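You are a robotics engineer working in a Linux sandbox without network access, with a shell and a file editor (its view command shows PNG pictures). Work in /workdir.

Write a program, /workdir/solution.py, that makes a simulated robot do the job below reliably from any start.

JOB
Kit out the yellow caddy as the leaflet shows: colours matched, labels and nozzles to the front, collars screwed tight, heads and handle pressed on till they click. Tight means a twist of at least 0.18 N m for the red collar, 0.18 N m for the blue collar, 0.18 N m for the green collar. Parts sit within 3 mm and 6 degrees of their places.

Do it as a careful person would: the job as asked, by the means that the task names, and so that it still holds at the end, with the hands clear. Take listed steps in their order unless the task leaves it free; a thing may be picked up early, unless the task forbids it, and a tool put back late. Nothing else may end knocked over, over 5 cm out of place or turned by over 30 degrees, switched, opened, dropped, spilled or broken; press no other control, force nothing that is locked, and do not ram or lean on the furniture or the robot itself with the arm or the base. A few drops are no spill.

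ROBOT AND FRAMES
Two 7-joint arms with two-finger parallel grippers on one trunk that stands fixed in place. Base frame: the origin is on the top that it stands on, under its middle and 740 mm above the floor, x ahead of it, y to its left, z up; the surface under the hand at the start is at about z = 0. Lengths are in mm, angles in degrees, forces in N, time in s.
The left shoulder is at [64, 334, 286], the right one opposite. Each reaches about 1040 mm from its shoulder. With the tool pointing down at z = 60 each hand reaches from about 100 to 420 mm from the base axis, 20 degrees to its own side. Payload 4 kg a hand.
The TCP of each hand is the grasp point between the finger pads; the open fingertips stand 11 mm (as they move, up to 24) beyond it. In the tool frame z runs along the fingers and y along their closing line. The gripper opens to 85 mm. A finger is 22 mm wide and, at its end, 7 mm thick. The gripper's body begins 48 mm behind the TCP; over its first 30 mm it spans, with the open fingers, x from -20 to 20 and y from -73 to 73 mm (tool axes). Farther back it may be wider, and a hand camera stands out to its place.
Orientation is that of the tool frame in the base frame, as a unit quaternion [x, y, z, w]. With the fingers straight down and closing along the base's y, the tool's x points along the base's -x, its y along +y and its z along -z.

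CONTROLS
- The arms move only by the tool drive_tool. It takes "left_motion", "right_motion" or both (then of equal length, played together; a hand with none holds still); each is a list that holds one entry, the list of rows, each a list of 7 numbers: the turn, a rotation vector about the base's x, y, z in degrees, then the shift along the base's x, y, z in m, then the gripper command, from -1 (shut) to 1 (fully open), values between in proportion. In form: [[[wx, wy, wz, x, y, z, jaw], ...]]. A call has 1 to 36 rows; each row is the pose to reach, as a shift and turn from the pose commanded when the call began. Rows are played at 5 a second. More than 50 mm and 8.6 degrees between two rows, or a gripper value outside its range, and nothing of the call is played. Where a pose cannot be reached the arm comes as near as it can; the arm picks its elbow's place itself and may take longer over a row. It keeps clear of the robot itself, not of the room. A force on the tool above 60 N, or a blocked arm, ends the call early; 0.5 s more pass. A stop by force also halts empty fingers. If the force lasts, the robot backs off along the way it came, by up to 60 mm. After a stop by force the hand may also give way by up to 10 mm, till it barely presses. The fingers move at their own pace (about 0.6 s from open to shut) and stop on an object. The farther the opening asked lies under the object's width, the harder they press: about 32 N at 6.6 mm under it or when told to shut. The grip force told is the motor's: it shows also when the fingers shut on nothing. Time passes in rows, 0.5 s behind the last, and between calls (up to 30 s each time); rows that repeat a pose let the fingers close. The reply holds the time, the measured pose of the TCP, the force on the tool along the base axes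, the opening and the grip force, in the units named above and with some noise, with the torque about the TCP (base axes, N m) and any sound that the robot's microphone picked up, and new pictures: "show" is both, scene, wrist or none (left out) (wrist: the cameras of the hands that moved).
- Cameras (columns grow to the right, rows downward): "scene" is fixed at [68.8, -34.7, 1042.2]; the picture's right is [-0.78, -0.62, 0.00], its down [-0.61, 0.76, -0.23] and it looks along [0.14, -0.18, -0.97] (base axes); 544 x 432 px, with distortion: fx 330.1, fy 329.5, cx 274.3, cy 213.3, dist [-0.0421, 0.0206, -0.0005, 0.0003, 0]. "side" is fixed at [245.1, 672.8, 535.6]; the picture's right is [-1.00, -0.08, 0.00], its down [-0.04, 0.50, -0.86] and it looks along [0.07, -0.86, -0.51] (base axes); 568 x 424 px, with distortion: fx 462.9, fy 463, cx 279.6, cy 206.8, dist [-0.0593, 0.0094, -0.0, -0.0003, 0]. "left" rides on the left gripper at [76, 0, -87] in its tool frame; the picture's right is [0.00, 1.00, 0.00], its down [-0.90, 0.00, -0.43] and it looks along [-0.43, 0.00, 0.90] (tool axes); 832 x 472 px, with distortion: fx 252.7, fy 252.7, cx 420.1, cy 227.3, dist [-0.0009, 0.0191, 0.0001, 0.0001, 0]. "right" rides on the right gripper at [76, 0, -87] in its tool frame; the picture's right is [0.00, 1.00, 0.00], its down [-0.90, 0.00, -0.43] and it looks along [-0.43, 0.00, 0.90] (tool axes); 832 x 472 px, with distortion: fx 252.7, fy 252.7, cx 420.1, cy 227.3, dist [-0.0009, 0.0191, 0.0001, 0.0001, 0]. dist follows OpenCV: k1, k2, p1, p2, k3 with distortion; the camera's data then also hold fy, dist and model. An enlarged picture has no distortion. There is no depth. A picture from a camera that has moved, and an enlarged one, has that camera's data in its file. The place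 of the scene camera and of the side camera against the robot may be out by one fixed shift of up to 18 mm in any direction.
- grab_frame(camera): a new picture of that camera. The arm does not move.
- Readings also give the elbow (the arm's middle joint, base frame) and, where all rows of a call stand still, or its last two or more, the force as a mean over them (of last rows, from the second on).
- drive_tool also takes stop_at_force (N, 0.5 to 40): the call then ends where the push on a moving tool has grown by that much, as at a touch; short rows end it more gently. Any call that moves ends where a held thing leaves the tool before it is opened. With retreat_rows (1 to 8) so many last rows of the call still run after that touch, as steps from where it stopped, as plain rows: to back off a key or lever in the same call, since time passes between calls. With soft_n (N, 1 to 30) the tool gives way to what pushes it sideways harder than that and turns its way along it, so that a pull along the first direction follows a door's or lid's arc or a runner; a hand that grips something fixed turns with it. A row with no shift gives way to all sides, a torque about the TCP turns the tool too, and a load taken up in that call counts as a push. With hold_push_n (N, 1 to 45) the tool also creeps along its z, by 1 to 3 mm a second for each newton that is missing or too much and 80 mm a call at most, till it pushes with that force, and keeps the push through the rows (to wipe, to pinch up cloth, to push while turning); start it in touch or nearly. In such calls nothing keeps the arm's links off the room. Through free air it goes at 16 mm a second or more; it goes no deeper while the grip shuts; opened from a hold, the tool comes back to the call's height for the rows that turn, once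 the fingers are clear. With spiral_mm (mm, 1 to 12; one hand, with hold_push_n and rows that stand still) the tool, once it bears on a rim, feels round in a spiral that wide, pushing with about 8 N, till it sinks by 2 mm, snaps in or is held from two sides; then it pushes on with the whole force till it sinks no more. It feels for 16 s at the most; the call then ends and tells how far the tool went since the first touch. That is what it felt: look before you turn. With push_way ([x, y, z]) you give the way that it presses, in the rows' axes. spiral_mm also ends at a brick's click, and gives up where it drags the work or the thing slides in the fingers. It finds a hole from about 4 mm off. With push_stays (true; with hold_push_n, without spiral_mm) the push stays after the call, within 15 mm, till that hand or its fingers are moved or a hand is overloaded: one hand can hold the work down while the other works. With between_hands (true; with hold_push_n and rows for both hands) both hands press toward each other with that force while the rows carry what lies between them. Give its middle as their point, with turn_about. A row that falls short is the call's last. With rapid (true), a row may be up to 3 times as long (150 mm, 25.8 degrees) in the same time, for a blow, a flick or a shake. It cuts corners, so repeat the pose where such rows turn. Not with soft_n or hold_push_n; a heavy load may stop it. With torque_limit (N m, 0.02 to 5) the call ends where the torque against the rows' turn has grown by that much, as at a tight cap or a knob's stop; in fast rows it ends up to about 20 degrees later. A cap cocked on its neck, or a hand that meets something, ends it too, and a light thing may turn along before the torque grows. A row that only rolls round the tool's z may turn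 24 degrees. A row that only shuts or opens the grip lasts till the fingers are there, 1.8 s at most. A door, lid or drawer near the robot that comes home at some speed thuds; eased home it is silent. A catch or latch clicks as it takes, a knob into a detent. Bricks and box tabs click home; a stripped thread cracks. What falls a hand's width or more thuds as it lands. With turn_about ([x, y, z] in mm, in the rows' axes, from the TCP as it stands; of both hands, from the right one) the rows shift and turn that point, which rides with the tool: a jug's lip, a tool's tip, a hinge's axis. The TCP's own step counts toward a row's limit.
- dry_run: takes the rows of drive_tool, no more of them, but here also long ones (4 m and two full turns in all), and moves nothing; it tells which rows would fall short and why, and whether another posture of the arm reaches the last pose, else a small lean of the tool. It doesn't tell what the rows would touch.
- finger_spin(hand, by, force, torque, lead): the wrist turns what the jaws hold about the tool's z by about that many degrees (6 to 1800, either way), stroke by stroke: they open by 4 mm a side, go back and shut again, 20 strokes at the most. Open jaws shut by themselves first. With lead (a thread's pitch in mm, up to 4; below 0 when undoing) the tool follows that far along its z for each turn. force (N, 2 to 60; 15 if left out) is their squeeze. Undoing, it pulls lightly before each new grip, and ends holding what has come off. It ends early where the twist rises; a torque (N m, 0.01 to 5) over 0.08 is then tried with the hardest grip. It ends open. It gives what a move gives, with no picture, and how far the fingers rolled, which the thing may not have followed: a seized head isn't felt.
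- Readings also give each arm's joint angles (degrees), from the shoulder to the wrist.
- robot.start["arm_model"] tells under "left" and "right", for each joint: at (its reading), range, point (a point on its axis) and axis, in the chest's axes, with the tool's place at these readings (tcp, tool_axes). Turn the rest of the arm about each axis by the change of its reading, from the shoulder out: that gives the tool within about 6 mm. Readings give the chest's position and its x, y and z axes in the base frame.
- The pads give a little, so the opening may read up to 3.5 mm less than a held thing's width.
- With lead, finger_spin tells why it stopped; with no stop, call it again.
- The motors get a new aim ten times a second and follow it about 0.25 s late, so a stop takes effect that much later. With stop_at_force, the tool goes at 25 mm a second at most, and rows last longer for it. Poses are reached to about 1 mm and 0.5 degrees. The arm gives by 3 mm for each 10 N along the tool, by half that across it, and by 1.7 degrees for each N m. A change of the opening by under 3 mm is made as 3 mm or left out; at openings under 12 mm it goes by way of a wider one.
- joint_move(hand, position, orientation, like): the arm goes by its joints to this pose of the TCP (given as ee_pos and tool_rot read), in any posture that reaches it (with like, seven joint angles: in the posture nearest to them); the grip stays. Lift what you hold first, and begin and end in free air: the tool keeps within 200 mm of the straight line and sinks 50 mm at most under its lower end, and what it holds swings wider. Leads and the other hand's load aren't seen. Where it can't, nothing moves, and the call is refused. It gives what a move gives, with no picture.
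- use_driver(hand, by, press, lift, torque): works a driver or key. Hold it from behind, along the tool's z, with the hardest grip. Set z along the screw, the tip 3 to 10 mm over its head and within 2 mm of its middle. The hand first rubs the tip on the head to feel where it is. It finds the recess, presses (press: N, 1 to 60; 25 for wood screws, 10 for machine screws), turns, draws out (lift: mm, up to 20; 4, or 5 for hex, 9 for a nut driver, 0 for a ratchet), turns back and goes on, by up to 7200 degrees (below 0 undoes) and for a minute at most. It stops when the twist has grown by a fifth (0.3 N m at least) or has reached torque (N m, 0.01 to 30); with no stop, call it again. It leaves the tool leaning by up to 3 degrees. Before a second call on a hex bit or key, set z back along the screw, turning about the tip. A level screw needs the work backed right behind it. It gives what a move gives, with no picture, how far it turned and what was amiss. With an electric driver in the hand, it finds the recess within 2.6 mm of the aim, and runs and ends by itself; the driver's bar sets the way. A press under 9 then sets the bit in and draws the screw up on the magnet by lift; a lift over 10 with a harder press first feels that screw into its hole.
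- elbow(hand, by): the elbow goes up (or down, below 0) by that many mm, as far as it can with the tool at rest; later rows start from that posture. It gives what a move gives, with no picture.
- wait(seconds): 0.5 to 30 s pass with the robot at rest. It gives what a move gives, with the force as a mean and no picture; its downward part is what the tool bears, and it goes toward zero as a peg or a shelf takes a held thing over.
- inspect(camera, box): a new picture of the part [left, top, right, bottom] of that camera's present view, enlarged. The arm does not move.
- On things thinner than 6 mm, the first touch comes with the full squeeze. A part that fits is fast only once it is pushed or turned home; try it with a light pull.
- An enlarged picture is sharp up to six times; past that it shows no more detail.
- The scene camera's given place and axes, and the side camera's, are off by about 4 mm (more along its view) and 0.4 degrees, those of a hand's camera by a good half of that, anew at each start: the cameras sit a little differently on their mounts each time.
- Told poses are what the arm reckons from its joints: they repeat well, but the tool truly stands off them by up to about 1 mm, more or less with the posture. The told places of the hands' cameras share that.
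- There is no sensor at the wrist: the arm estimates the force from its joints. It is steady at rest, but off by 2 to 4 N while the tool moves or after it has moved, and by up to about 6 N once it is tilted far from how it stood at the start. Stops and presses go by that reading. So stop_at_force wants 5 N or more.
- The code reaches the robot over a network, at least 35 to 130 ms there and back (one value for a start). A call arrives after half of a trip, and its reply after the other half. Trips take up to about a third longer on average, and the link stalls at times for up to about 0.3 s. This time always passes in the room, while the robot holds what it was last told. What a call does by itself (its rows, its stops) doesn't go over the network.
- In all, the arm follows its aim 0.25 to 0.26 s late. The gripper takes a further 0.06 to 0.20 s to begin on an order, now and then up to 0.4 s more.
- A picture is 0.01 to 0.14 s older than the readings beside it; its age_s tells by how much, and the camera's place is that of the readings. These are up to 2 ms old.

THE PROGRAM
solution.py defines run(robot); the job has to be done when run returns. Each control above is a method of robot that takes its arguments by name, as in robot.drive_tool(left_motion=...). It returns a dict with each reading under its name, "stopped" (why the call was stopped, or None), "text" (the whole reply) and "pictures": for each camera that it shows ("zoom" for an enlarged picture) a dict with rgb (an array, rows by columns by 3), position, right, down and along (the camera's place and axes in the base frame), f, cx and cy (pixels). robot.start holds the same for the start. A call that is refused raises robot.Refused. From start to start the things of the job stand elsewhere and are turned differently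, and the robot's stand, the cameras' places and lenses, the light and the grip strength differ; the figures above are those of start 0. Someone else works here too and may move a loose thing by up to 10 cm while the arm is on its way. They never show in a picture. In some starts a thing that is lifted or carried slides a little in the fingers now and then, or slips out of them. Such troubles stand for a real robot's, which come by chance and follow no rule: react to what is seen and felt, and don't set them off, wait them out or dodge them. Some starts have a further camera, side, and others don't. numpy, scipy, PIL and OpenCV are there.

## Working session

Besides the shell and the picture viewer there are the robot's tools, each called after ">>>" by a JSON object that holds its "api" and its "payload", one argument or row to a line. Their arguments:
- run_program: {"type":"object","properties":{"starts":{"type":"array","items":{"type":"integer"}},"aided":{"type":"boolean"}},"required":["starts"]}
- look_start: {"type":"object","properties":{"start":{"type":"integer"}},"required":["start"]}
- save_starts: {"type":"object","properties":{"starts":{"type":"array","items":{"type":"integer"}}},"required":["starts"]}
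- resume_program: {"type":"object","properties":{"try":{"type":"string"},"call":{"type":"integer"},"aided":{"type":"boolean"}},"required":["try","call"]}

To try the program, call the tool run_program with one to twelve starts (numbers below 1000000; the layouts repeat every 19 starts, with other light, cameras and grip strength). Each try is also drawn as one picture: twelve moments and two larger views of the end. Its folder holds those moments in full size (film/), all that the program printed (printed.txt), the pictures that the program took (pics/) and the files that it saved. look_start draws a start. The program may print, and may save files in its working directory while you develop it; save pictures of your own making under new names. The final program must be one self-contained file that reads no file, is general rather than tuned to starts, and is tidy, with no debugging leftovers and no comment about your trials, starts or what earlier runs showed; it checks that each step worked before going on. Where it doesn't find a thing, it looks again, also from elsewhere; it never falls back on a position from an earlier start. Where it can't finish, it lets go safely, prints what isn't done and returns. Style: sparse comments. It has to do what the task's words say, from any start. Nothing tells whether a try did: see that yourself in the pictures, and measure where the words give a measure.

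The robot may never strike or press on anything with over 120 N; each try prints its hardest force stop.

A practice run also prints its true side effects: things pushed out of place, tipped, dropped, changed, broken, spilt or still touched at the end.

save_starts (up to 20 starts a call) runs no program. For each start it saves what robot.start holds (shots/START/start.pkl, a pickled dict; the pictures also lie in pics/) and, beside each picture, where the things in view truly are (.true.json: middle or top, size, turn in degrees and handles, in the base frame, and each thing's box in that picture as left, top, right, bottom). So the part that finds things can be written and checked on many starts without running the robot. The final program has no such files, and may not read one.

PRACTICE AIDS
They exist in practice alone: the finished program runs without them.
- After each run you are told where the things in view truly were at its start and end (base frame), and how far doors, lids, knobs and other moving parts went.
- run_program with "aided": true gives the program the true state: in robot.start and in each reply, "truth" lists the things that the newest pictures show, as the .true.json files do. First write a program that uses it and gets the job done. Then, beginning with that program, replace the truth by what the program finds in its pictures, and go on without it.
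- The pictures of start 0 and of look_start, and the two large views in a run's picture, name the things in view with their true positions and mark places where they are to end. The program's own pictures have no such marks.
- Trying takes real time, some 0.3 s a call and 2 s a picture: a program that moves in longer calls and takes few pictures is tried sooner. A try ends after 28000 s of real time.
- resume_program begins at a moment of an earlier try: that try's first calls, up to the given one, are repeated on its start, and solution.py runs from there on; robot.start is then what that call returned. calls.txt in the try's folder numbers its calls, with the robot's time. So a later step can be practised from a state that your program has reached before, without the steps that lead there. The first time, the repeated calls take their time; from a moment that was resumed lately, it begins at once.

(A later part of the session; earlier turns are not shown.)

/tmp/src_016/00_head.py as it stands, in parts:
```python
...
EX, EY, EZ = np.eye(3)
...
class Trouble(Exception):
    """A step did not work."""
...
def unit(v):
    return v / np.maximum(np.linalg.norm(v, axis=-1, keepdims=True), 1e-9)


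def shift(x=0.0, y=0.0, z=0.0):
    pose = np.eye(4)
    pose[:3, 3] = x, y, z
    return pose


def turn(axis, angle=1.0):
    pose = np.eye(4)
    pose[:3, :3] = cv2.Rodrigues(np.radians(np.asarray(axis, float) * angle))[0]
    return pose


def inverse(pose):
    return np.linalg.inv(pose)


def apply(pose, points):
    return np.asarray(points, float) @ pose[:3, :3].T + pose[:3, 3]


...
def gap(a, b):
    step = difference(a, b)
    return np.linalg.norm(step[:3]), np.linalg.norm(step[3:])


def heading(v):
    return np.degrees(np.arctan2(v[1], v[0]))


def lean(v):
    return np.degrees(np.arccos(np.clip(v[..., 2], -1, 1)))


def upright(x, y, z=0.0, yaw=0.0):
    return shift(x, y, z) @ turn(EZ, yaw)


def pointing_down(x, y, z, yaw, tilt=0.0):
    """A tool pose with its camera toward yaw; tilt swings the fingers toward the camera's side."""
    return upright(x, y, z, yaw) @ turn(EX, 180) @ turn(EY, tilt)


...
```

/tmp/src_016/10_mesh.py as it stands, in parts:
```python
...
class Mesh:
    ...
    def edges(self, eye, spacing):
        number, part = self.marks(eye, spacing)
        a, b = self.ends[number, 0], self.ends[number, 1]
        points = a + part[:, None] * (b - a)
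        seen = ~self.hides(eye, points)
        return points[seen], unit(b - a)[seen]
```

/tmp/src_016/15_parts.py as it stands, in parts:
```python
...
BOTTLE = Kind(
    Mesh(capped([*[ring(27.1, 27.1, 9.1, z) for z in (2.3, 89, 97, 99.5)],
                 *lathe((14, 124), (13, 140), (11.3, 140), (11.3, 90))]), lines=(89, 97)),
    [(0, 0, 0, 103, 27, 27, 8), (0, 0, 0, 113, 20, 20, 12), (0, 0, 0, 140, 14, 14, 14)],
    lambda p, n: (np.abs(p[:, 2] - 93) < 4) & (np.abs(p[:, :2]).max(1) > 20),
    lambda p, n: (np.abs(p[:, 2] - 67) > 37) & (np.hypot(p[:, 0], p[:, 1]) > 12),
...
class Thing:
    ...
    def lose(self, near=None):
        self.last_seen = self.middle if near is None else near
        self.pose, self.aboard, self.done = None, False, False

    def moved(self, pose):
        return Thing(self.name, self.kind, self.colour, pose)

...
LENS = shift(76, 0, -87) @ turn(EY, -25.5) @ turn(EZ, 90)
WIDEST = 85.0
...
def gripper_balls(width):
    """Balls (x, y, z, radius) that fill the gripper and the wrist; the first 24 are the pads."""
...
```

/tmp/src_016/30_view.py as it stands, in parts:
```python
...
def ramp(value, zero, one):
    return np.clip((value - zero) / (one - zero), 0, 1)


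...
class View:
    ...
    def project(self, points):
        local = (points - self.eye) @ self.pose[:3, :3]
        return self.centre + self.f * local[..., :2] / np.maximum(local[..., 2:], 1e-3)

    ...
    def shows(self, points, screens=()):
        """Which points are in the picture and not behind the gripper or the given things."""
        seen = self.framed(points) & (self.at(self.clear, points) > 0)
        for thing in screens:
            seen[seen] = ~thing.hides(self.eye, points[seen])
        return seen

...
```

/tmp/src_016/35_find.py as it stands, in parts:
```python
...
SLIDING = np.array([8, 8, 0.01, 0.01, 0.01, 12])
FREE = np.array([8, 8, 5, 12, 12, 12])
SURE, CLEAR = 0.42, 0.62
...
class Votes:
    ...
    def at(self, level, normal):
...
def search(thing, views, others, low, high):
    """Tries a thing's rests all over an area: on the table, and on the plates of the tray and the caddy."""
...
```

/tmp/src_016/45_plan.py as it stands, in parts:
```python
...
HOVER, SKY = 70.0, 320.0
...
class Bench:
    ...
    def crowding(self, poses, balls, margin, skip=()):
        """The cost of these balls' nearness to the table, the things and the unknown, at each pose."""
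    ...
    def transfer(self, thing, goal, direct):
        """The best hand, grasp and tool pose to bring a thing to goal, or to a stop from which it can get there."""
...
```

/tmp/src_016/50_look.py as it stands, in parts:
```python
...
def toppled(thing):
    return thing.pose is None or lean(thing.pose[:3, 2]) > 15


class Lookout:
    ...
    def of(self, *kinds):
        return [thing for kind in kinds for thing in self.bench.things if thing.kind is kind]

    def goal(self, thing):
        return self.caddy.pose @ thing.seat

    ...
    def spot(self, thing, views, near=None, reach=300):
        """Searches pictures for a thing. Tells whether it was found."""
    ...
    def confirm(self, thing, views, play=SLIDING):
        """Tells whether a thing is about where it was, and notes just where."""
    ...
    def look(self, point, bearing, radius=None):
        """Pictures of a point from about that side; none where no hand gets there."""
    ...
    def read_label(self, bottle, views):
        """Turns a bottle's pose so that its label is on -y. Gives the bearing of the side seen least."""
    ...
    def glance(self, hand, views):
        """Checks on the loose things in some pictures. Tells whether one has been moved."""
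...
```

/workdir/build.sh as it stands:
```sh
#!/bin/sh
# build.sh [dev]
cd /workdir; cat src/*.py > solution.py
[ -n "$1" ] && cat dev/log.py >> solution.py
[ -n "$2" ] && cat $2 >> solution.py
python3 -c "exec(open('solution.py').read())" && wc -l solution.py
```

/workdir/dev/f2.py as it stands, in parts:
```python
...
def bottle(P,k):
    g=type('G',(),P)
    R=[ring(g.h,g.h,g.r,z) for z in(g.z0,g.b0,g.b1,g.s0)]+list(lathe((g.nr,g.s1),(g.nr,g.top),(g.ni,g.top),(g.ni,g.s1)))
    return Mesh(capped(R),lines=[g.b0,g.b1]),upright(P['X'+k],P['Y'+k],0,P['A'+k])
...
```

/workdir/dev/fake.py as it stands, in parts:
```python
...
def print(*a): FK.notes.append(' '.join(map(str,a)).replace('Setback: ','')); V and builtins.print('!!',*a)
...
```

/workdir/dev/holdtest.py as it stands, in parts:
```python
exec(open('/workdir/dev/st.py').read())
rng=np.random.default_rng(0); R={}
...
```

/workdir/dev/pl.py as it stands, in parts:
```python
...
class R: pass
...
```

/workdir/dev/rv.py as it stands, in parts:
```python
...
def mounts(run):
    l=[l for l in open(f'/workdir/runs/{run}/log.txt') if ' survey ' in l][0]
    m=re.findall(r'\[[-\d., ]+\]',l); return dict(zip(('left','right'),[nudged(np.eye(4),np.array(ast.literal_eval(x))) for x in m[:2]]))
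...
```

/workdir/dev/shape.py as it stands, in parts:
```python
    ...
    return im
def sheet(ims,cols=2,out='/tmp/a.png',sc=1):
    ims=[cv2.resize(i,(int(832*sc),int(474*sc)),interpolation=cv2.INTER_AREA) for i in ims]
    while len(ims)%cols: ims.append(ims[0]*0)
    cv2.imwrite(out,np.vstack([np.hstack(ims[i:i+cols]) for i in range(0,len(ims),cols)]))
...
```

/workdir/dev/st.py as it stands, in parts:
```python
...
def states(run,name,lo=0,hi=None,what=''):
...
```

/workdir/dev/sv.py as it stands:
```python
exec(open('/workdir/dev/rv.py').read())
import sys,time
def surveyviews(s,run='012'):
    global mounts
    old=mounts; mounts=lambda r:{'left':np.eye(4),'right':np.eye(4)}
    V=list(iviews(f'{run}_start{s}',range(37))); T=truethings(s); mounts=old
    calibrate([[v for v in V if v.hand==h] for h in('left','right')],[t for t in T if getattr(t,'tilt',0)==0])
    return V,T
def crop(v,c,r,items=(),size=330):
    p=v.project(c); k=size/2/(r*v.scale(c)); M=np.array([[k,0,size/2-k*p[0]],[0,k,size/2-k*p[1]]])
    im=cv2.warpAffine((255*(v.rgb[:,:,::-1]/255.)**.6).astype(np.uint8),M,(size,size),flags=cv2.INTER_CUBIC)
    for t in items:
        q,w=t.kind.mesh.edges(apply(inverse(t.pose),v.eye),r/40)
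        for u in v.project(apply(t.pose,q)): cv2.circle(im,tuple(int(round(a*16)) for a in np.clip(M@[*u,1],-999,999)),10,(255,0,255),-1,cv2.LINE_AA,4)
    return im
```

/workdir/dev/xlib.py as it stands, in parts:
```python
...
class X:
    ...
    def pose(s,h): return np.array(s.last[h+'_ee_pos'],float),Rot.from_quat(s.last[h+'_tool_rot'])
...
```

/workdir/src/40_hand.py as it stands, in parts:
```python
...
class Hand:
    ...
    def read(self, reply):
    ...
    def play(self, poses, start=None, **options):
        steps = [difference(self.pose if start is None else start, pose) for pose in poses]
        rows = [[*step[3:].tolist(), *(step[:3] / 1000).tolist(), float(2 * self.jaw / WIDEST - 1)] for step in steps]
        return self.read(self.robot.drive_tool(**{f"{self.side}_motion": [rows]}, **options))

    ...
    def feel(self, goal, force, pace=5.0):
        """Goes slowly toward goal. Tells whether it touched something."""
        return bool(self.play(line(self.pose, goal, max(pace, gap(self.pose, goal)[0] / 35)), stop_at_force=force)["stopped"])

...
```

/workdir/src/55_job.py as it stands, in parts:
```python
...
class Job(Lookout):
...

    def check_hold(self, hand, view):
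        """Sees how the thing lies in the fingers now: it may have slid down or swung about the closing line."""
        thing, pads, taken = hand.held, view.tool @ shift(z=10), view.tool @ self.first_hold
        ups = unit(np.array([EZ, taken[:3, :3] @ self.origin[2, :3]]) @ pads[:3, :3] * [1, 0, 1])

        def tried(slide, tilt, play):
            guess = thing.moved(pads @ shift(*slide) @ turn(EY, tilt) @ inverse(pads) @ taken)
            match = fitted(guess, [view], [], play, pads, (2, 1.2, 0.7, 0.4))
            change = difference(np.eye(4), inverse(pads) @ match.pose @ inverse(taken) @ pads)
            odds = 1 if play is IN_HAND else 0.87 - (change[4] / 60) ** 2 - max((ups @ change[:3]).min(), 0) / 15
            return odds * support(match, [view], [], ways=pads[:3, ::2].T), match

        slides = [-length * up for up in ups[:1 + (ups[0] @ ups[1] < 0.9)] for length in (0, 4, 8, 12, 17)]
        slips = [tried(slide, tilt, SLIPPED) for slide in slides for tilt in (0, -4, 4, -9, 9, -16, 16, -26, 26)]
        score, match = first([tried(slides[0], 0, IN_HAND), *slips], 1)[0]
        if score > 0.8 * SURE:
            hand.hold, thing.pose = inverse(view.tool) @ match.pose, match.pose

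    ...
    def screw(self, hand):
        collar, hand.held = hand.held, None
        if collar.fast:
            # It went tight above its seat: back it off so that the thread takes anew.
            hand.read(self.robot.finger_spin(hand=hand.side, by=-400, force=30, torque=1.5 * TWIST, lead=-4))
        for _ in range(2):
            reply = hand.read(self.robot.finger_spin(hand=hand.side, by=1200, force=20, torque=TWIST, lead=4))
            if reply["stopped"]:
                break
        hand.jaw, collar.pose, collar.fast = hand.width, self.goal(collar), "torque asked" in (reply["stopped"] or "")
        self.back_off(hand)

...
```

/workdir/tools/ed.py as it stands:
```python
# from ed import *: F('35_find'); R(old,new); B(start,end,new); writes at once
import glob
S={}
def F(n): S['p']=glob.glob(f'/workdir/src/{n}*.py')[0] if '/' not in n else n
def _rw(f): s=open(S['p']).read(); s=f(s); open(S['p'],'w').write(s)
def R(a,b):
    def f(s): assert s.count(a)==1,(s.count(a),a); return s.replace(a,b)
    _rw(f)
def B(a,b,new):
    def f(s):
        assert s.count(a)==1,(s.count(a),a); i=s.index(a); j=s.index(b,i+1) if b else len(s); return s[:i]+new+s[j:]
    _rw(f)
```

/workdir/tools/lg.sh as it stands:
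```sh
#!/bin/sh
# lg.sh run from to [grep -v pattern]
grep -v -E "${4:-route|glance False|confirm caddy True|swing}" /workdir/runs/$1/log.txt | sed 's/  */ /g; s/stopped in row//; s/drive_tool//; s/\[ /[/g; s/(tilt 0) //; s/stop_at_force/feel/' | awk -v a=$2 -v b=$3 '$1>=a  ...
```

```bash
cd /workdir; export OMP_NUM_THREADS=1 OPENBLAS_NUM_THREADS=1; PYTHONPATH=tools python3 - <<'E'
from ed import *
F('15')
R('LABEL = np.array([(x, -27, z, *-EY) for','LABEL_TITLE = np.array([(x, -27, z) for')
R('self.last_seen, self.label_seen, self.tried = None, None, []','self.last_seen, self.label_votes, self.tried = None, np.zeros(4), []')
F('35')
R('''def support(thing,''','''def label_vote(pose, view, screens):
    """Above zero where a label's dark title shows on the -y side of a bottle, below zero where that side is blank."""
    title, paper = apply(pose, LABEL_TITLE), apply(pose, LABEL_TITLE - 15 * EZ)
    seen = view.shows(title, screens) & view.shows(paper, screens)
    weight = seen.mean() * ramp(unit(title[0] - view.eye) @ pose[:3, 1], 0.14, 0.3)
    if weight < 0.1:
        return 0.0
    contrast = (view.at(view.tones, paper[seen]).mean(0) - view.at(view.tones, title[seen]).mean(0)).max() / 1000
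    return weight * (2 * ramp(contrast, 0.03, 0.15) - 1)


def support(thing,''')
F('50')
R('''        self.note(thing, match.pose)
        self.read_label(thing, views)
        return True

    def note(self, thing, pose):
        if thing.pose is None or max(gap(thing.pose, pose)) > 15:
            thing.label_seen = None
''','''        self.note(thing, match.pose, views)
        return True

    def note(self, thing, pose, views=()):
        if thing.pose is None or max(gap(thing.pose, pose)) > 15:
            thing.label_votes = np.zeros(4)
''')
R('''        thing.pose = pose
        if thing.seat is not None and''','''        thing.pose = pose
        if thing.kind is BOTTLE:
            self.read_label(thing, views)
        if thing.seat is not None and''')
R('''        if score >= SURE:
            self.note(thing, match.pose)''','''        if score >= SURE:
            self.note(thing, match.pose, views)''')
B('    def read_label(self','    def glance(','''    def read_label(self, bottle, views):
        """Turns a bottle's pose so that the side most likely to bear the label is -y."""
        sides, others = [bottle.pose @ turn(EZ, yaw) for yaw in (0, 90, 180, 270)], self.bench.others(bottle)
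        votes = bottle.label_votes + [sum(label_vote(side, view, others) for view in views) for side in sides]
        bottle.pose, bottle.label_votes = sides[votes.argmax()], np.clip(np.roll(votes, -votes.argmax()), -1.5, 1.5)

    def find_label(self, bottle):
        """Looks at a bottle's sides till it is clear which bears the label."""
        for rank, aside in ((0, 30), (0, -30), (1, 0), (0, 0)):
            if bottle.kind is not BOTTLE or toppled(bottle) or bottle.label_votes[0] - bottle.label_votes[1:].max() > 0.6:
                return
            side = np.argsort(-bottle.label_votes, kind="stable")[rank]
            views = self.look(bottle.middle, heading(-bottle.pose[:, 1]) + 90 * side + aside, 110)
            if views and not self.confirm(bottle, views):
                bottle.lose()
                raise Trouble(f"the {bottle.name} is no longer where it was")

''')
F('55')
R('''            ready = direct and (thing.kind is not BOTTLE or thing.label_seen)
            hand, number, tool, stop = self.bench.transfer(thing, self.goal(thing), ready)''','''            hand, number, tool, stop = self.bench.transfer(thing, self.goal(thing), direct)''')
R('''        if score >= SURE:
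            thing.pose = match.pose
''','''        if score >= SURE:
            self.note(thing, match.pose, views)
''')
R('''                return thing.lose()
''','''                return thing.lose()
            self.find_label(thing)
''')
R('''                    self.read_label(thing, views)
''','')
F('45')
B('        tries = list(itertools.product((200, 140)','        cost += self.crowding(poses, gripper_balls(WIDEST), 40)','''        tries = list(itertools.product(((200, SKY, 0), (140, SKY - 70, 15), (140, SKY, 20)),
                                       (0, -25, 25, -50, 50, -90, 90), (0, -70, 70, -100, 100), (0, -15, 15)))
        poses = np.array([upright(*point[:2], 0, bearing + aside) @ pointing_down(away, 0, height, yaw, tilt) @ shift(-LENS[0, 3])
                          for (away, height, _), aside, yaw, tilt in tries])
        cost = np.array([extra + (aside / 8) ** 2 + abs(tilt) for (_, _, extra), aside, _, tilt in tries])
''')
F('dev/log.py')
R("str([t.name for t in s.parts if t.label_seen])","str([t.label_votes.round(1).tolist() for t in s.of(BOTTLE)])")
F('dev/fake.py')
R("b.label_seen=True","b.label_votes=np.array([1.,0,0,0])")
E
grep -n "label_seen\|LABEL\b" -r src dev/pl.py dev/fake.py dev/pcase.py; sed -n '110,240p' src/35_find.py
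```

```text
    @staticmethod
    def layer(view, colour, known):
        """Where the colour is seen, and where it could be. Known things are blanked out."""
        alike, parts = view.clear * np.uint8(255), view.clear * np.uint8(255)
        for thing in known:
            image = alike if thing.colour == colour or (colour not in HUES and thing.colour in HUES) else parts
            if (image is alike or thing.kind.grips) and view.framed(apply(thing.pose, thing.kind.hull)).any():
                for quad in np.clip(view.project(apply(thing.pose, thing.kind.mesh.quads)), -9000, 9000):
                    cv2.fillConvexPoly(image, quad.astype(np.int32), 0)
        mask = cv2.dilate(view.mask(colour), None)
        return blur(np.minimum(np.dstack([mask, np.maximum(mask, parts)]), cv2.erode(alike, None, iterations=3)[..., None]), 2)

    def warp(self, view, layer, level):
        lens = np.c_[EX * view.f, EY * view.f, [*view.centre, 1]] @ view.pose[:3, :3].T
        plane = np.c_[EY * self.CELL, EX * self.CELL, [*self.low, level * self.CELL] - view.eye]
        return cv2.split(cv2.warpPerspective(layer, lens @ plane, self.shape[::-1], flags=cv2.WARP_INVERSE_MAP))

    def at(self, level, normal):
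        if level not in self.warps:
            self.warps[level] = np.array([np.max([self.warp(*pair, level) for pair in group], axis=0) for group in self.layers])
        if normal not in self.weights:
            self.weights[normal] = np.maximum(np.array(self.toward) @ unit(np.float32(normal)) - 0.15, 0)
        if (level, normal) not in self.slices:
            coloured, seen = np.einsum("vcij,vij->cij", self.warps[level], self.weights[normal])
            self.slices[level, normal] = np.uint8(255 * (coloured + 2) / (seen + 10))
        return self.slices[level, normal]

    def scores(self, pose, patch):
        """For each cell, the mean vote of a patch when its pose is shifted there."""
        cells = np.round(apply(pose, patch[::3, :3]) / self.CELL).astype(int)
        normals = np.round(1.3 * patch[::3, 3:] @ pose[:3, :3].T)
        pad = np.abs(cells[:, :2]).max(initial=1)
        total = np.zeros(np.add(self.shape, 2 * pad), np.uint16)
        shown = normals[:, 2] >= 0
        for (i, j, level), normal in zip(cells[shown], normals[shown]):
            total[pad - i:pad - i + self.shape[0], pad - j:pad - j + self.shape[1]] += self.at(level, tuple(normal))
        return total[pad:-pad, pad:-pad] / np.float32(255 * max(shown.sum(), 1))

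    def guesses(self, kind, rest, places):
        """The likeliest poses of a part in one of its rests, at so many places, with their scores."""
        period = 360 / kind.turns if abs(rest[2, 2]) > 0.999 else 360
        poses = [turn(EZ, yaw) @ rest for yaw in np.arange(0, period, 5 if kind.mesh.radius > 100 else 15)]
        poses = [shift(*-apply(pose, kind.tinted[:, :3].mean(0))[:2]) @ pose for pose in poses]
        scores = np.array([self.scores(pose, kind.tinted) - 0.7 * self.scores(pose, kind.plain) for pose in poses])
        best = scores.max(0)
        peaks = np.argwhere((best == ndimage.maximum_filter(best, 9)) & (best > max(0.12 if len(kind.plain) else 0.21, 0.4 * best.max())))
        for i, j in sorted(peaks, key=lambda peak: -best[tuple(peak)])[:places]:
            corner = np.maximum([i - 4, j - 4], 0)
            window = scores[:, corner[0]:i + 5, corner[1]:j + 5]
            by_turn = window.max((1, 2))
            by_turn *= by_turn == ndimage.maximum_filter1d(by_turn, 1 + len(poses) // 8 * 2, mode="wrap")
            for k in np.argsort(-by_turn)[:min(1 + len(poses) // 12, np.count_nonzero(by_turn), 3)]:
                cell = corner + np.unravel_index(window[k].argmax(), window[k].shape)
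                yield by_turn[k], shift(*(self.low + cell * self.CELL)) @ poses[k]


def neighbours(thing):
    """Poses round a match, in case it has settled on the wrong edges."""
    frame = upright(*apply(thing.pose, thing.kind.tinted[:, :3].mean(0)), heading(thing.pose[:, 1]))
    steps = [shift(*10 * turn(EZ, a)[:2, 0]) for a in range(0, 360, 90)] + [turn(EZ, a) for a in (22, -22, 180)]
    return [thing.moved(frame @ step @ inverse(frame) @ thing.pose) for step in steps]


def first(pairs, count):
    return sorted(pairs, key=lambda pair: -pair[0])[:count]


def best_match(thing, guesses, views, screens):
    """Fits each guess as it rests, and the best ones also tilted. Gives the support and the thing."""
    def tried(guess, play, widths, count=12):
        hull = apply(guess.pose, guess.kind.hull)
        shown = [(view.shows(hull).mean() * view.scale(guess.middle), view) for view in views]
        shown = [view for size, view in first(shown, count) if size > 0]
        match = fitted(guess, shown, screens, play, widths=widths)
        return support(match, shown, screens, known=False) * (0.87 if play is FREE else 1), match

    rough = first([tried(thing.moved(pose), SLIDING, (4, 1.5), 5) for pose in guesses], 3)
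    if rough and 0.15 < rough[0][0] < CLEAR:
        rough += [tried(near, SLIDING, (4, 1.5), 5) for near in neighbours(rough[0][1])]
    rough = [match for score, match in first(rough, 3) if score > 0.7 * first(rough, 1)[0][0]]
    fine = [tried(match, *how) for match in rough for how in ((SLIDING, (2, 1, 0.6)), (FREE, (5, 3, 2, 1, 0.6)))]
    return first([(0.0, thing), *fine], 1)[0]


def search(thing, views, others, low, high):
    """Tries a thing's rests all over an area: on the table, and on the plates of the tray and the caddy."""
    votes, plates, guesses = Votes(views, thing.colour, others, low, high), [o for o in others if not o.kind.grips], []
    for rest, floor in itertools.product(thing.kind.rests, (0, RACK_TOP) if thing.kind.grips else (0,)):
        for score, pose in votes.guesses(thing.kind, shift(z=floor) @ rest, 3):
            outside = min((np.abs(apply(inverse(plate.pose) @ pose, thing.kind.mesh.middle)) - plate.kind.mesh.high)[:2].max()
                          for plate in plates) if len(plates) > 1 else 0
            if outside < thing.kind.mesh.radius if floor else outside > -10:
                guesses.append((score, pose))
    return best_match(thing, [pose for _, pose in first(guesses, 20)], views, others)


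def calibrate(cameras, things):
    """Fits the cameras' mounts and the things' poses together. cameras: lists of one camera's views."""
    play = np.r_[np.tile(SLIDING, len(things)), np.tile([2, 2, 3, 0.3, 0.3, 0.3], len(cameras))]
    before = [difference(np.eye(4), inverse(views[0].told) @ views[0].pose) for views in cameras]
    sofar = np.r_[np.zeros(6 * len(things)), *before] / play
    poses = [thing.pose for thing in things]
    for width in (5, 3, 2, 1.3, 0.8, 0.5):
        rows = []
        for number, views in enumerate(cameras, len(things)):
            for view in views:
                found = [probe(thing, view, things[:k] + things[k + 1:], 3 * width) for k, thing in enumerate(things)]
                for k, probes in enumerate([*found, probe_pads(view, 3 * width)]):
                    if probes:
                        jacobian = np.zeros((len(probes.points), len(sofar) // 6, 6))
                        jacobian[:, number] = -probes.jacobian(view.pose)
                        if k < len(things):
                            jacobian[:, k] = probes.jacobian(shift(*things[k].pose[:3, 3]))
                        rows.append((probes, jacobian.reshape(-1, len(sofar)) * play))
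        sofar += solve(rows, sofar, width)
        steps = (sofar * play).reshape(-1, 6)
        for thing, pose, step in zip(things, poses, steps):
            thing.pose = nudged(pose, step)
        mounts = [nudged(np.eye(4), step) for step in steps[len(things):]]
        for views, mount in zip(cameras, mounts):
            for view in views:
                view.pose = view.told @ mount
    return mounts
```

```bash
cd /workdir; cat > tools/odd.py <<'E'
# odd.py RUN... : only the unusual lines of a log
import sys,re
for run in sys.argv[1:]:
    run=run.rstrip('/').split('/')[-1]
    L=open(f'/workdir/runs/{run}/log.txt').read().split('\n'); print('==',run,L[-2].split()[:2]); prev=''
    for l in L:
        l=re.sub(' +',' ',l).strip().replace('[ ','[').replace('(tilt 0) ','').replace('drive_tool ','').replace('stop_at_force','feel').replace('stopped in row','')
        w=l.split(' ')
        if len(w)<3: continue
        if not w[0].isdigit(): print(l[:200]); continue
        n=int(w[0]); odd=False
        m=re.search(r'ERR \[([^\]]*)\]',l); e=[float(x) for x in m.group(1).split()] if m else [0,0,0]
        s=re.search(r'sup (\S+)',l); s=float(s.group(1)) if s else 1
        if '!!' in l or 'REFUSED' in l or 'glance True' in l or ' stop (' in l: odd=True
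        if 'False' in l and 'glance' not in l and n>37 and 'done=' not in l: odd=True
        if w[2]=='spot' and n>37: odd=True
        if n>37 and (max(abs(e[0]),abs(e[1]))>2.2 or abs(e[2])>2.7 or s<0.5) and 'glance' not in l: odd=True
        if w[2]=='check_hold':
            c=[float(x) for x in re.findall(r'\[([^\]]*)\]',l)[-1].split()]
            if max(map(abs,c))>2: odd=True
        if "'feel'" in l and "'feel'" in prev: odd=True
        if "'feel': 12" in l and 'FORCE' in l or "push_n': 45" in l or 'heard' in l and 'push' not in l or 'finger_spin' in l and 'torque asked' not in l: odd=True
        if odd and 'kitted' not in l: print(' '.join([w[0]]+w[2:])[:175])
        if w[2] not in('route','elbow'): prev=l
E
python3 tools/odd.py runs/019_start{39,40,44,52,54} runs/016_start{42,43}
```

```text
== 019_start39 ['536', '1063']
123 confirm caddy True at [324. 146.7 27.5] yaw -85 lean 0.0 ERR [-0. 0.7 -1.5] -0.8 sup 0.48
123 inspect green bottle True at [295.1 52.4 79. ] yaw -84 lean 0.2 ERR [0.1 0.4 -3. ] 0.2 sup 0.68
146 transfer pumice block left (151 360 62|25 31) w 55/71 c 0 stop (140 140 0|30 180) cpu 5
234 confirm caddy True at [322.5 149. 27.5] yaw -85 lean 0.0 ERR [-1.5 3. -1.5] -0.5 sup 0.62
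234 confirm blue bottle True at [284.5 144.4 82.4] yaw -84 lean 0.1 ERR [-1.5 2.4 0.4] 0.1 sup 0.75
243 confirm caddy True at [322.5 148.4 27.5] yaw -84 lean 0.0 ERR [-1.5 2.4 -1.5] -0.4 sup 0.59
254 check_hold green collar at [292.8 53.9 218.2] yaw -99 lean 0.6 ERR [-1.2 0.9 -1.8] 0.0 sup 0.57 [-0.8 -0. 2.5 0.1 0.8 -0. ]
324 . finger_spin {'by': -400} left [294.4, 51.2, 170.9] F [1.0, 1.0, -1.8] w 35.2 ['fingers rolled: -400.0', 'strokes: 3', 'stopped: it has come off its thread and is still h
409 confirm caddy True at [324.3 146.6 27.5] yaw -85 lean 0.0 ERR [0.3 0.6 -1.5] -0.9 sup 0.46
409 inspect green head True at [284.4 50.3 165.7] yaw -85 lean 0.2 ERR [-0.6 0.3 -3.3] -0.1 sup 0.63
426 . {'hold_push_n': 45} left [286.4, 141.2, 194.3] F [-5.4, 6.4, 43.9] w 23.9 []
427 . {'hold_push_n': 45} left [286.8, 141.0, 194.2] F [-6.2, 5.0, 46.0] w 23.9 []
444 . {'hold_push_n': 45} left [294.4, 48.9, 194.0] F [-3.0, 6.3, 43.3] w 23.9 []
445 . {'hold_push_n': 45} left [294.7, 48.4, 193.9] F [-3.4, 6.5, 44.5] w 23.9 []
477 confirm caddy True at [321.6 146.4 27.5] yaw -85 lean 0.0 ERR [-2.4 0.4 -1.5] -0.5 sup 0.66
518 confirm caddy True at [323.1 149. 27.5] yaw -84 lean 0.0 ERR [-0.9 3. -1.5] -0.0 sup 0.62
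533 confirm caddy True at [322.4 148.3 27.5] yaw -84 lean 0.0 ERR [-1.6 2.3 -1.5] -0.1 sup 0.51
== 019_start40 ['491', '953']
432 check_hold handle at [361. -71.3 202.3] yaw -86 lean 5.4 ERR [-1. 9.7 -0.7] 0.5 sup 0.62 [-0.1 0.1 0.8 0.2 5.1 -0.2]
435 check_hold handle at [365.4 -90.3 201.8] yaw -87 lean 4.2 ERR [0.4 1.7 -1.2] -0.7 (tilt 5) sup 0.64 [-0.6 -0.3 0.2 -0.3 -3.8 0.6]
443 check_hold handle at [363.2 -76.4 213.6] yaw -86 lean 2.5 ERR [-0.8 6.6 -0.4] 0.3 (tilt 1) sup 0.63 [0.5 0.3 -0.9 0.5 2.5 -0.7]
451 . {'feel': 7} right [363.8, -83.8, 286.9] F [0.6, 1.3, 0.4] w 20.0 [' 4 (right hand): FORCE']
455 . {'feel': 7} right [362.9, -79.5, 286.5] F [1.9, -0.9, 1.6] w 20.0 [' 4 (right hand): FORCE']
459 . {'feel': 7} right [364.5, -81.3, 286.4] F [-0.3, -0.3, 0.3] w 20.0 [' 4 (right hand): FORCE']
463 . {'feel': 7} right [361.3, -81.7, 286.3] F [0.5, 1.3, 1.9] w 20.0 [' 4 (right hand): FORCE']
467 check_hold handle at [364.3 -86.1 221.2] yaw -86 lean 2.1 ERR [0.3 2.9 -1.8] -0.2 (tilt 4) sup 0.64 [-0.6 0.1 0.8 -0.3 -2.1 -0. ]
475 . {'feel': 7} right [362.6, -77.1, 246.4] F [0.9, 0.2, 0.8] w 20.0 []
== 019_start44 ['488', '933']
52 check_hold blue bottle at [243.3 -51.9 136.5] yaw 5 lean 0.1 ERR [0.3 0.1 1.5] 0.5 sup 0.90 [0.2 0.1 6. -0. 0.2 -0. ]
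235 !! Setback: the red collar slipped out
280 spot red collar True at [176.4 -254.1 18.5] yaw -85 lean 0.0 ERR [0.4 0.9 -0.5] -0.0 sup 0.76
452 confirm handle True at [388.3 -271.8 125.1] yaw -85 lean 0.0 ERR [0.3 0.2 0.1] 0.4 sup 0.47
461 check_hold handle at [237.7 29.8 199.6] yaw -175 lean 1.9 ERR [2.7 0.8 -2.4] -0.0 sup 0.66 [-0.8 0.1 2.4 -0.1 2. 0.4]
469 check_hold handle at [232.9 28. 214.8] yaw -175 lean 2.0 ERR [-0.1 1. 0.8] -0.0 (tilt 2) sup 0.65 [0.8 0.2 -2.4 0. -1.8 0.1]
== 019_start52 ['492', '949']
389 inspect red head True at [256.1 112.3 166.3] yaw -90 lean 0.1 ERR [-0.9 0.3 -3.7] -0.1 (tilt 1) sup 0.83
391 inspect red head True at [256.1 112.1 166.5] yaw -90 lean 0.1 ERR [-0.9 0.1 -3.5] -0.2 (tilt 1) sup 0.84
397 . {'hold_push_n': 45} left [267.1, 110.7, 180.5] F [-2.6, 7.1, 44.5] w 23.7 []
398 . {'hold_push_n': 45} left [267.2, 110.4, 180.5] F [-2.5, 8.0, 46.4] w 23.7 []
== 019_start54 ['512', '989']
42 confirm green bottle True at [458.1 -182.2 73.1] yaw -60 lean 0.3 ERR [0.1 -0.2 3.1] 1.0 sup 0.74
50 check_hold green bottle at [233.4 -150. 141.2] yaw -86 lean 1.0 ERR [0.4 -0. 3.2] 0.4 (tilt 1) sup 0.87 [0.2 0. 0.2 0.1 -0.4 0.1]
91 check_hold blue bottle at [225.9 -56.8 141.1] yaw -86 lean 0.5 ERR [-0.1 -0.8 3.1] -0.5 sup 0.91 [1. 0.1 0.5 -0.1 -0.3 0.2]
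125 check_hold red bottle at [220.7 34.7 137.4] yaw -86 lean 0.4 ERR [-0.3 -0.3 1.4] 0.1 sup 0.90 [0.8 -0. 3.8 -0.5 -0.4 0.1]
221 confirm green collar True at [215.8 -319.5 21.8] yaw 22 lean 2.0 ERR [0.8 -1.5 2.8] 0.0 sup 0.78
228 check_hold green collar at [231.9 -147.7 217.2] yaw -85 lean 1.3 ERR [-1.1 -0.7 0.2] 0.0 (tilt 2) sup 0.83 [-1.2 0.2 3.1 1.1 -0.3 -0.1]
244 confirm red collar True at [202.6 -382.2 22.6] yaw 180 lean 3.1 ERR [0.6 -1.2 3.6] -0.0 sup 0.83
253 check_hold red collar at [219.6 36.2 216.5] yaw -130 lean 2.2 ERR [-0.4 0.2 0.5] 0.0 (tilt 3) sup 0.81 [-1.2 0.3 3.4 2.3 0.4 0.2]
325 . {'hold_push_n': 45} right [228.0, -54.7, 185.5] F [-0.2, -5.7, 39.1] w 23.5 ['heard: snap']
357 transfer red head right (233 -461 31|166 7) w 71.5/85.0 c 43 stop (235 215 12|-30 90) cpu 4
467 check_hold brush at [300.3 42. 128.9] yaw -131 lean 0.3 ERR [0.3 -0. 0.9] -0.0 sup 0.84 [1.3 -0.1 3. -0.2 -0.2 0. ]
== 016_start42 ['479', '912']
122 !! Setback: the red dip tube slipped out
180 spot red dip tube True at [331.2 -109.5 88.7] yaw -77 lean 0.0 ERR [0.2 -0.5 0.7] 0.0 sup 0.67
336 check_hold red head at [260.1 222.9 219.3] yaw -91 lean 3.8 ERR [1.1 -0.1 0.3] -0.1 (tilt 2) sup 0.73 [-0.1 0.1 1.2 0.6 3.6 0. ]
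388 inspect pumice block True at [344.8 38.4 56.6] yaw 90 lean 0.2 ERR [-1.2 -0.6 6.6] 0.7 sup 0.71
429 check_hold pumice block at [345.9 38.1 109.8] yaw 91 lean 0.6 ERR [-0.1 -0.9 0.8] -0.9 sup 0.80 [0.4 -0. 0.5 0.2 -0.4 -2.2]
448 confirm handle True at [414.1 -186.8 125.2] yaw -77 lean 0.1 ERR [0.1 0.2 0.2] 0.2 sup 0.48
456 check_hold handle at [346.8 132.2 195.5] yaw -91 lean 0.7 ERR [0.8 -0.8 -2.5] -0.3 sup 0.68 [-0.1 -0. 5.4 -0.1 0.6 -0.1]
== 016_start43 ['499', '960']
148 inspect blue bottle True at [273.8 173. 85.1] yaw 90 lean 0.1 ERR [0.8 -0. 3.1] 0.2 sup 0.72
184 confirm blue bottle True at [273.6 172.8 85.1] yaw 90 lean 0.1 ERR [0.6 -0.2 3.1] 0.0 sup 0.74
270 spot red collar True at [237.6 -96.8 18.6] yaw 0 lean 0.0 ERR [0.6 0.2 -0.4] 0.0 sup 0.83
270 glance True sup 0.83
346 . {'hold_push_n': 45} left [273.9, 171.3, 223.8] F [-5.7, 6.4, 43.6] w 0.0 ['heard: snap']
```

```bash
cd /workdir; export OMP_NUM_THREADS=1 OPENBLAS_NUM_THREADS=1; ./build.sh dev; cat dev/holdtest.py; sed -n '/^def draw/,/^def shapefit/p' dev/shape.py dev/rv.py | head -30; cat > /tmp/t.py <<'E'
exec(open('/workdir/dev/st.py').read())
ims=[]
for run,lo,hi in (('019_start40',432,443),('019_start44',461,461)):
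  for job,(h,v),n in states(run,'check_hold',lo,hi):
    t=h.held; t0=t.moved(v.tool@job.first_hold); job.check_hold(h,v)
    im=(255*(v.rgb[:,:,::-1]/255.)**.5).astype(np.uint8).copy()
    for th,col in ((t0,(0,255,0)),(t,(255,0,255))):
        q,w=th.kind.mesh.edges(apply(inverse(th.pose),v.eye),3)
        for u in v.project(apply(th.pose,q)): cv2.circle(im,tuple(np.clip(u,-999,2999).astype(int)),1,col,-1)
    ims.append(im[:,216:616])
cv2.imwrite('/tmp/a.png',np.hstack(ims))
E
python3 /tmp/t.py
```

```text
1823 solution.py
exec(open('/workdir/dev/st.py').read())
rng=np.random.default_rng(0); R={}
for run in sys.argv[1:]:
    last=None
    for job,(h,v),n in states(run,'check_hold'):
        t=h.held; H=h.hold
        if not any(np.abs(inverse(H)-grasps(t.kind)[0]).max((1,2))<1.5) or last==t.name: continue
        last=t.name; e,x=err(t.moved(v.tool@H),v)
        foot=[0,0,t.kind.mesh.low[2]*(t.kind is TUBE)]; out=[]
        for s,a in ((0,0),(4,0),(12,0),(0,4),(0,-12),(3,18)):
            pads=v.tool@shift(z=10); h.hold=inverse(v.tool)@pads@turn(EY,-a)@inverse(pads)@shift(z=s)@v.tool@H; t.pose=v.tool@h.hold
            job.first_hold=h.hold; job.check_hold(h,v); d=apply(h.hold,foot)-apply(H,foot); out.append('%4.1f %4.1f %2.0f'%(d[0],d[2],gap(h.hold,H)[1]))
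        print(n,t.name[-9:].ljust(9),'%.0f'%h.width,'|'.join(out),flush=True)
def draw(v,items,g=0.6):
    im=(255*(v.rgb[:,:,::-1]/255.)**g).astype(np.uint8).copy()
    for mesh,pose in [(x.kind.mesh,x.pose) if hasattr(x,'kind') else x for x in items]:
        p,w=mesh.edges(apply(inverse(pose),v.eye),max(0.5,4*np.linalg.norm(apply(pose,mesh.middle)-v.eye)/v.f))
        for u in v.project(apply(pose,p)):
            if abs(u).max()<3000: cv2.circle(im,tuple(int(round(a*16)) for a in u),12,(255,0,255),-1,cv2.LINE_AA,4)
    return im
def sheet(ims,cols=2,out='/tmp/a.png',sc=1):
    ims=[cv2.resize(i,(int(832*sc),int(474*sc)),interpolation=cv2.INTER_AREA) for i in ims]
    while len(ims)%cols: ims.append(ims[0]*0)
    cv2.imwrite(out,np.vstack([np.hstack(ims[i:i+cols]) for i in range(0,len(ims),cols)]))
def shapefit(jobs,P,free,mount,fitmount=False,widths=(2,1.5,1,0.7,0.5,0.4,0.3),prior=3.):
```

View /tmp/a.png

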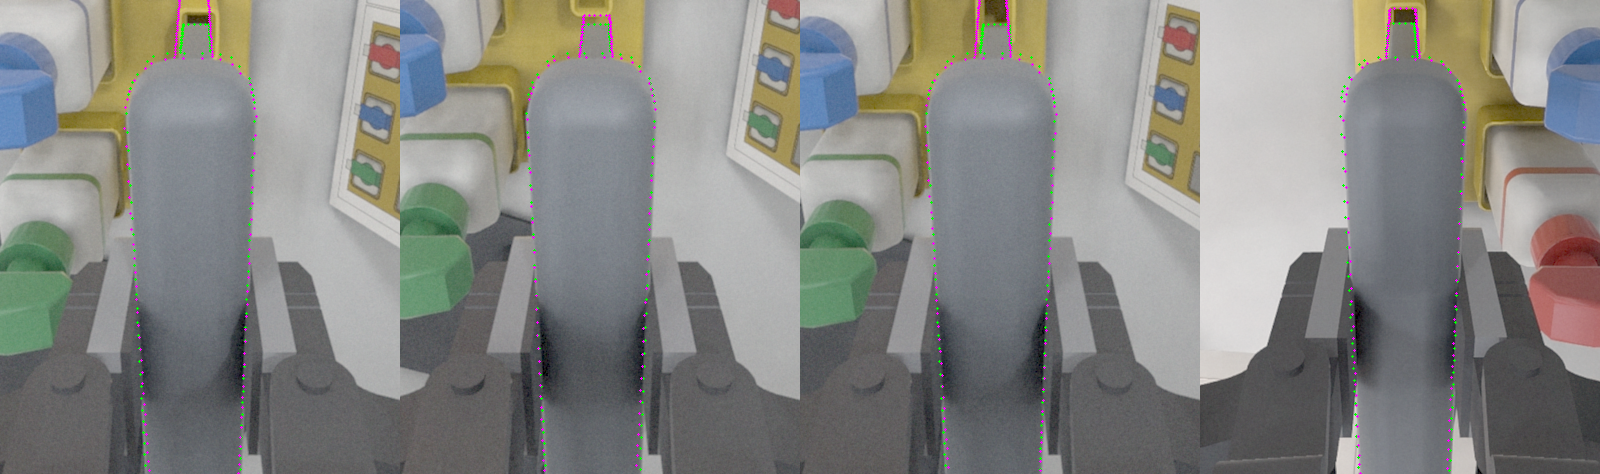

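```bash
cd /workdir; export OMP_NUM_THREADS=1 OPENBLAS_NUM_THREADS=1; cat dev/surv.py | head -40; for s in 39 54; do tools/lg.sh 019_start$s 30 37 | sed 's/True at \[[^]]*\]//' | cut -c1-120; done
```

```text
import sys,resource,time; sys.path.insert(0,'/workdir/dev'); import replay,re,os
for run in sys.argv[1:]:
    t0=time.time(); job,V,G=replay.replay('/workdir/runs/'+run,36,'/workdir/solution.py'); out=[]
    for l in open(replay.OUT):
        m=re.search(r'spot (.*) (True|False) (.*?)(ERR \[(.*)\] ([-\d.]+).*)? sup ([\d.]+)',l)
        if m:
            e=max(map(abs,map(float,m[5].split()))) if m[5] else 0; a=abs(float(m[6] or 0)); a=abs((a+45)%90-45) if 'bottle' in m[1] else a
            if e>2.5 or a>3 or float(m[7])<.52: out.append(f'{m[1]} {m[2][0]} e{e:.0f} a{a:.0f} s{m[7]}')
        elif 'spot' in l: out.append(l.strip())
    print(run,'%.0fs %dMB'%(time.time()-t0,resource.getrusage(0).ru_maxrss/1e3),len(job.labelled),'; '.join(out),flush=True); import pickle; pickle.dump([t.pose for t in job.bench.things],open('/tmp/poses_'+run.split('start')[1],'wb')); del job,V,G
    import gc; gc.collect()
36 spot caddy  yaw -84 lean 0.0 ERR [-0.1 0.6 -1.5] -0.4 sup 0.56 cpu 3
36 spot red collar  yaw 0 lean 0.0 ERR [0.4 0.3 -0.4] -0.0 sup 0.67
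36 spot blue collar  yaw 180 lean 0.0 ERR [0. 0.7 -0.4] -0.0 sup 0.63
36 spot green collar  yaw -0 lean 0.0 ERR [-0. 0.8 -0.4] -0.0 sup 0.68
36 spot parts tray  yaw -99 lean 0.2 sup 0.56
36 spot red head  yaw -98 lean 3.8 ERR [0.4 0.7 -0.4] 0.6 (tilt 3) sup 0.64
36 spot blue head  yaw -98 lean 3.8 ERR [-0.5 0.1 -0.1] 0.6 (tilt 3) sup 0.66
36 spot green head  yaw -98 lean 3.8 ERR [-0. 1.1 -0.2] 0.8 (tilt 3) sup 0.63
36 spot red dip tube  yaw 81 lean 0.2 ERR [0.4 0.5 0.1] 0.0 sup 0.59
36 spot blue dip tube  yaw -77 lean 0.2 ERR [0.2 0.4 -0.3] 0.0 sup 0.54
36 spot green dip tube  yaw -121 lean 0.2 ERR [-0.2 0.6 -0.1] -0.0 sup 0.55
36 spot handle  yaw -98 lean 0.2 ERR [-0.2 0.6 -0.7] 0.6 sup 0.64
36 spot red bottle  yaw 115 lean 0.0 ERR [-0.8 0.7 1.2] 0.3 sup 0.59
36 spot blue bottle  yaw -30 lean 0.0 ERR [-0.4 0.3 1.2] -0.0 sup 0.66
36 spot green bottle  yaw 45 lean 0.0 ERR [-0.2 0.7 1.2] 179.5 sup 0.71
36 spot brush  yaw 0 lean 0.0 ERR [0.1 1.1 -0. ] -0.0 sup 0.76
36 spot pumice block  yaw 115 lean 0.0 ERR [-0.7 0. -0.5] 0.2 sup 0.71
36 survey [-1.12, 0.84, -3.33, 0.15, 0.05, 0.06] [-0.99, -1.52, 2.83, -0.1, -0.11, -0.01]['red bottle', 'blue bottle'] c
36 transfer red bottle left (168 124 97|-155 0) w 54.0/70.0 c 0
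36 spot caddy  yaw -86 lean 0.1 ERR [0.2 -2.6 -1.5] 0.3 sup 0.52 cpu 3
36 spot red collar  yaw 180 lean 3.1 ERR [0.1 0.3 3.6] -0.0 sup 0.58
36 spot blue collar  yaw 22 lean 0.0 ERR [-1.9 -2.1 -0.4] 0.0 sup 0.51
36 spot green collar  yaw 22 lean 2.0 ERR [-0.2 -0.5 2.8] 0.0 sup 0.55
36 spot parts tray  yaw -101 lean 0.0 sup 0.52
36 spot red head False lost sup 0.42
36 spot blue head  yaw -101 lean 3.7 ERR [-0.9 -0.9 0.7] -0.3 (tilt 3) sup 0.57
36 spot green head  yaw -102 lean 3.7 ERR [-0.6 -0.9 0.7] -0.7 (tilt 3) sup 0.58
36 spot red dip tube  yaw -101 lean 0.0 ERR [-0. -0.5 0.8] -0.0 sup 0.50
36 spot blue dip tube  yaw 79 lean 0.0 ERR [-0.6 0.3 0.8] -0.0 sup 0.52
36 spot green dip tube  yaw -123 lean 0.0 ERR [-0.1 -0.5 0.8] -0.0 sup 0.49
36 spot handle  yaw 79 lean 0.0 ERR [-0.5 -1.2 0.2] 0.1 sup 0.61
36 spot red bottle  yaw 170 lean 0.0 ERR [0.3 -0.7 1.1] 0.7 sup 0.50
36 spot blue bottle  yaw -153 lean 0.0 ERR [0.5 -1.4 1.2] 89.6 sup 0.54
36 spot green bottle  yaw -61 lean 0.3 ERR [-0.6 -2.4 3.1] 0.3 sup 0.62
36 spot brush  yaw 22 lean 0.0 ERR [0.9 -0.8 -0. ] 0.0 sup 0.58
36 spot pumice block  yaw -97 lean 0.0 ERR [-1. -2.8 -0.5] 0.4 sup 0.52
36 spot red head  yaw 47 lean 90.0 ERR [-0.4 0.7 -0.2] -163.9 (tilt 90) sup 0.58
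36 survey [-0.74, -0.39, 4.64, 0.43, 0.02, -0.04] [-3.03, 1.46, 3.36, -0.05, 0.08, -0.08]['red bottle', 'green bottle'] 
36 transfer green bottle right (457 -184 99|29 0) w 54.0/70.0 c 0
```

```bash
cd /workdir; export OMP_NUM_THREADS=1 OPENBLAS_NUM_THREADS=1; PYTHONPATH=tools python3 - <<'E'
from ed import *
F('50')
R('''                if thing.pose is None:
                    self.spot(thing, both)
            level = [thing for thing in self.bench.others() if lean(thing.pose[:3, 2]) < 0.1]
''','''                if toppled(thing, 0.1):
                    self.spot(thing, both)
            level = [thing for thing in self.bench.things if not toppled(thing, 0.1)]
''')
R('''def toppled(thing):
    return thing.pose is None or lean(thing.pose[:3, 2]) > 15''','''def toppled(thing, angle=15):
    return thing.pose is None or lean(thing.pose[:3, 2]) > angle''')
F('35')
R('''    fine = [tried(match, *how) for match in rough for how in ((SLIDING, (2, 1, 0.6)), (FREE, (5, 3, 2, 1, 0.6)))]
''','''    fine = [tried(match, SLIDING, (2, 1, 0.6)) for match in rough]
    fine += [tried(match, FREE, (5, 3, 2, 1, 0.6)) for match in rough if thing.kind.grips]
''')
E
sed -i 's/\btoppled(/tilted(/g' src/*.py dev/fake.py; ./build.sh dev; cat dev/rv.py | head -30; cat dev/replay.py
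```

```text
1824 solution.py
# views(run, calls) -> {call: View with .truth,.hand}; mounts taken from the run's log
exec(open('/workdir/dev/shape.py').read())
import re,ast
def mounts(run):
    l=[l for l in open(f'/workdir/runs/{run}/log.txt') if ' survey ' in l][0]
    m=re.findall(r'\[[-\d., ]+\]',l); return dict(zip(('left','right'),[nudged(np.eye(4),np.array(ast.literal_eval(x))) for x in m[:2]]))
def iviews(run,calls=None):
    f=open(f'/workdir/runs/{run}/replies.pkl','rb'); M=mounts(run); i=-1; cast={}; lens={}; w={}
    while calls is None or i<max(calls):
        i+=1
        try: n,kw,r=pickle.load(f)
        except EOFError: return
        if not isinstance(r,dict): continue
        for h in M:
            if h+'_width' in r: w[h]=r[h+'_width']
            if i==0:
                p=r['pictures'][h]; cast[h]=colour_cast(cv2.imdecode(p['rgb'],1)); lens[h]=inverse(toolpose(r,h))@camera_pose(p)
        if n=='inspect' and (calls is None or i in calls):
            h=kw['camera']; p=r['pictures']['zoom']; p['rgb']=cv2.imdecode(p['rgb'],1)
            v=View(p,camera_pose(p)@inverse(lens[h]),w[h],M[h],cast[h]); v.truth=r.get('truth'); v.hand=h; v.n=i
            yield v
def views(run,calls): return {v.n:v for v in iviews(run,calls)}
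def true(v): return [x for x in map(truepose,v.truth or []) if x]
# replay(run folder, upto, src=None): re-runs the program on logged replies; returns the Job when the log ends or `upto` is reached
import pickle,sys,os,cv2,numpy as np,gc
OUT='/tmp/replay%d.txt'%os.getpid()
class Stop(BaseException): pass
def entries(d):
    f=open(d+'/replies.pkl','rb')
    while True:
        try: n,kw,r=pickle.load(f)
        except EOFError: return
        if isinstance(r,dict):
            for p in r['pictures'].values(): p['rgb']=cv2.imdecode(p['rgb'],1)
        yield n,kw,r
class Fake:
    class Refused(Exception): pass
    def __init__(s,d,upto): s.it=entries(d); s.start=next(s.it)[2]; s.n=0; s.upto=upto
    def __getattr__(s,name):
        def f(**kw):
            s.n+=1
            e=next(s.it,None)
            if s.n>s.upto or e is None: raise Stop
            if e[0]!=name: print('DIVERGED at',s.n,name,e[0]); raise Stop
            if isinstance(e[2],str): raise s.Refused(e[2])
            return e[2]
        return f
def replay(d,upto=10**9,src=None,G=None):
    G=G if G is not None else {}
    p=src or d+'/solution.py'; exec(compile(open(p).read(),p,'exec'),G)
    keep={}; V={}; old=G['Job'].__init__; en=G['Hand'].enlarge; fake=Fake(d,upto)
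    def init(s,*a): keep['job']=s; old(s,*a)
    def enl(s,*a):
        v=V[fake.n]=en(s,*a); V.pop(fake.n-1,None) if V.get(fake.n-1) is v else 0
        for k in list(V)[:-30]: del V[k]
        return v
    G['Job'].__init__=init; G['Hand'].enlarge=enl
    try: G['run'](fake,False,OUT)
    except Stop: pass
    return keep['job'],V,G
```

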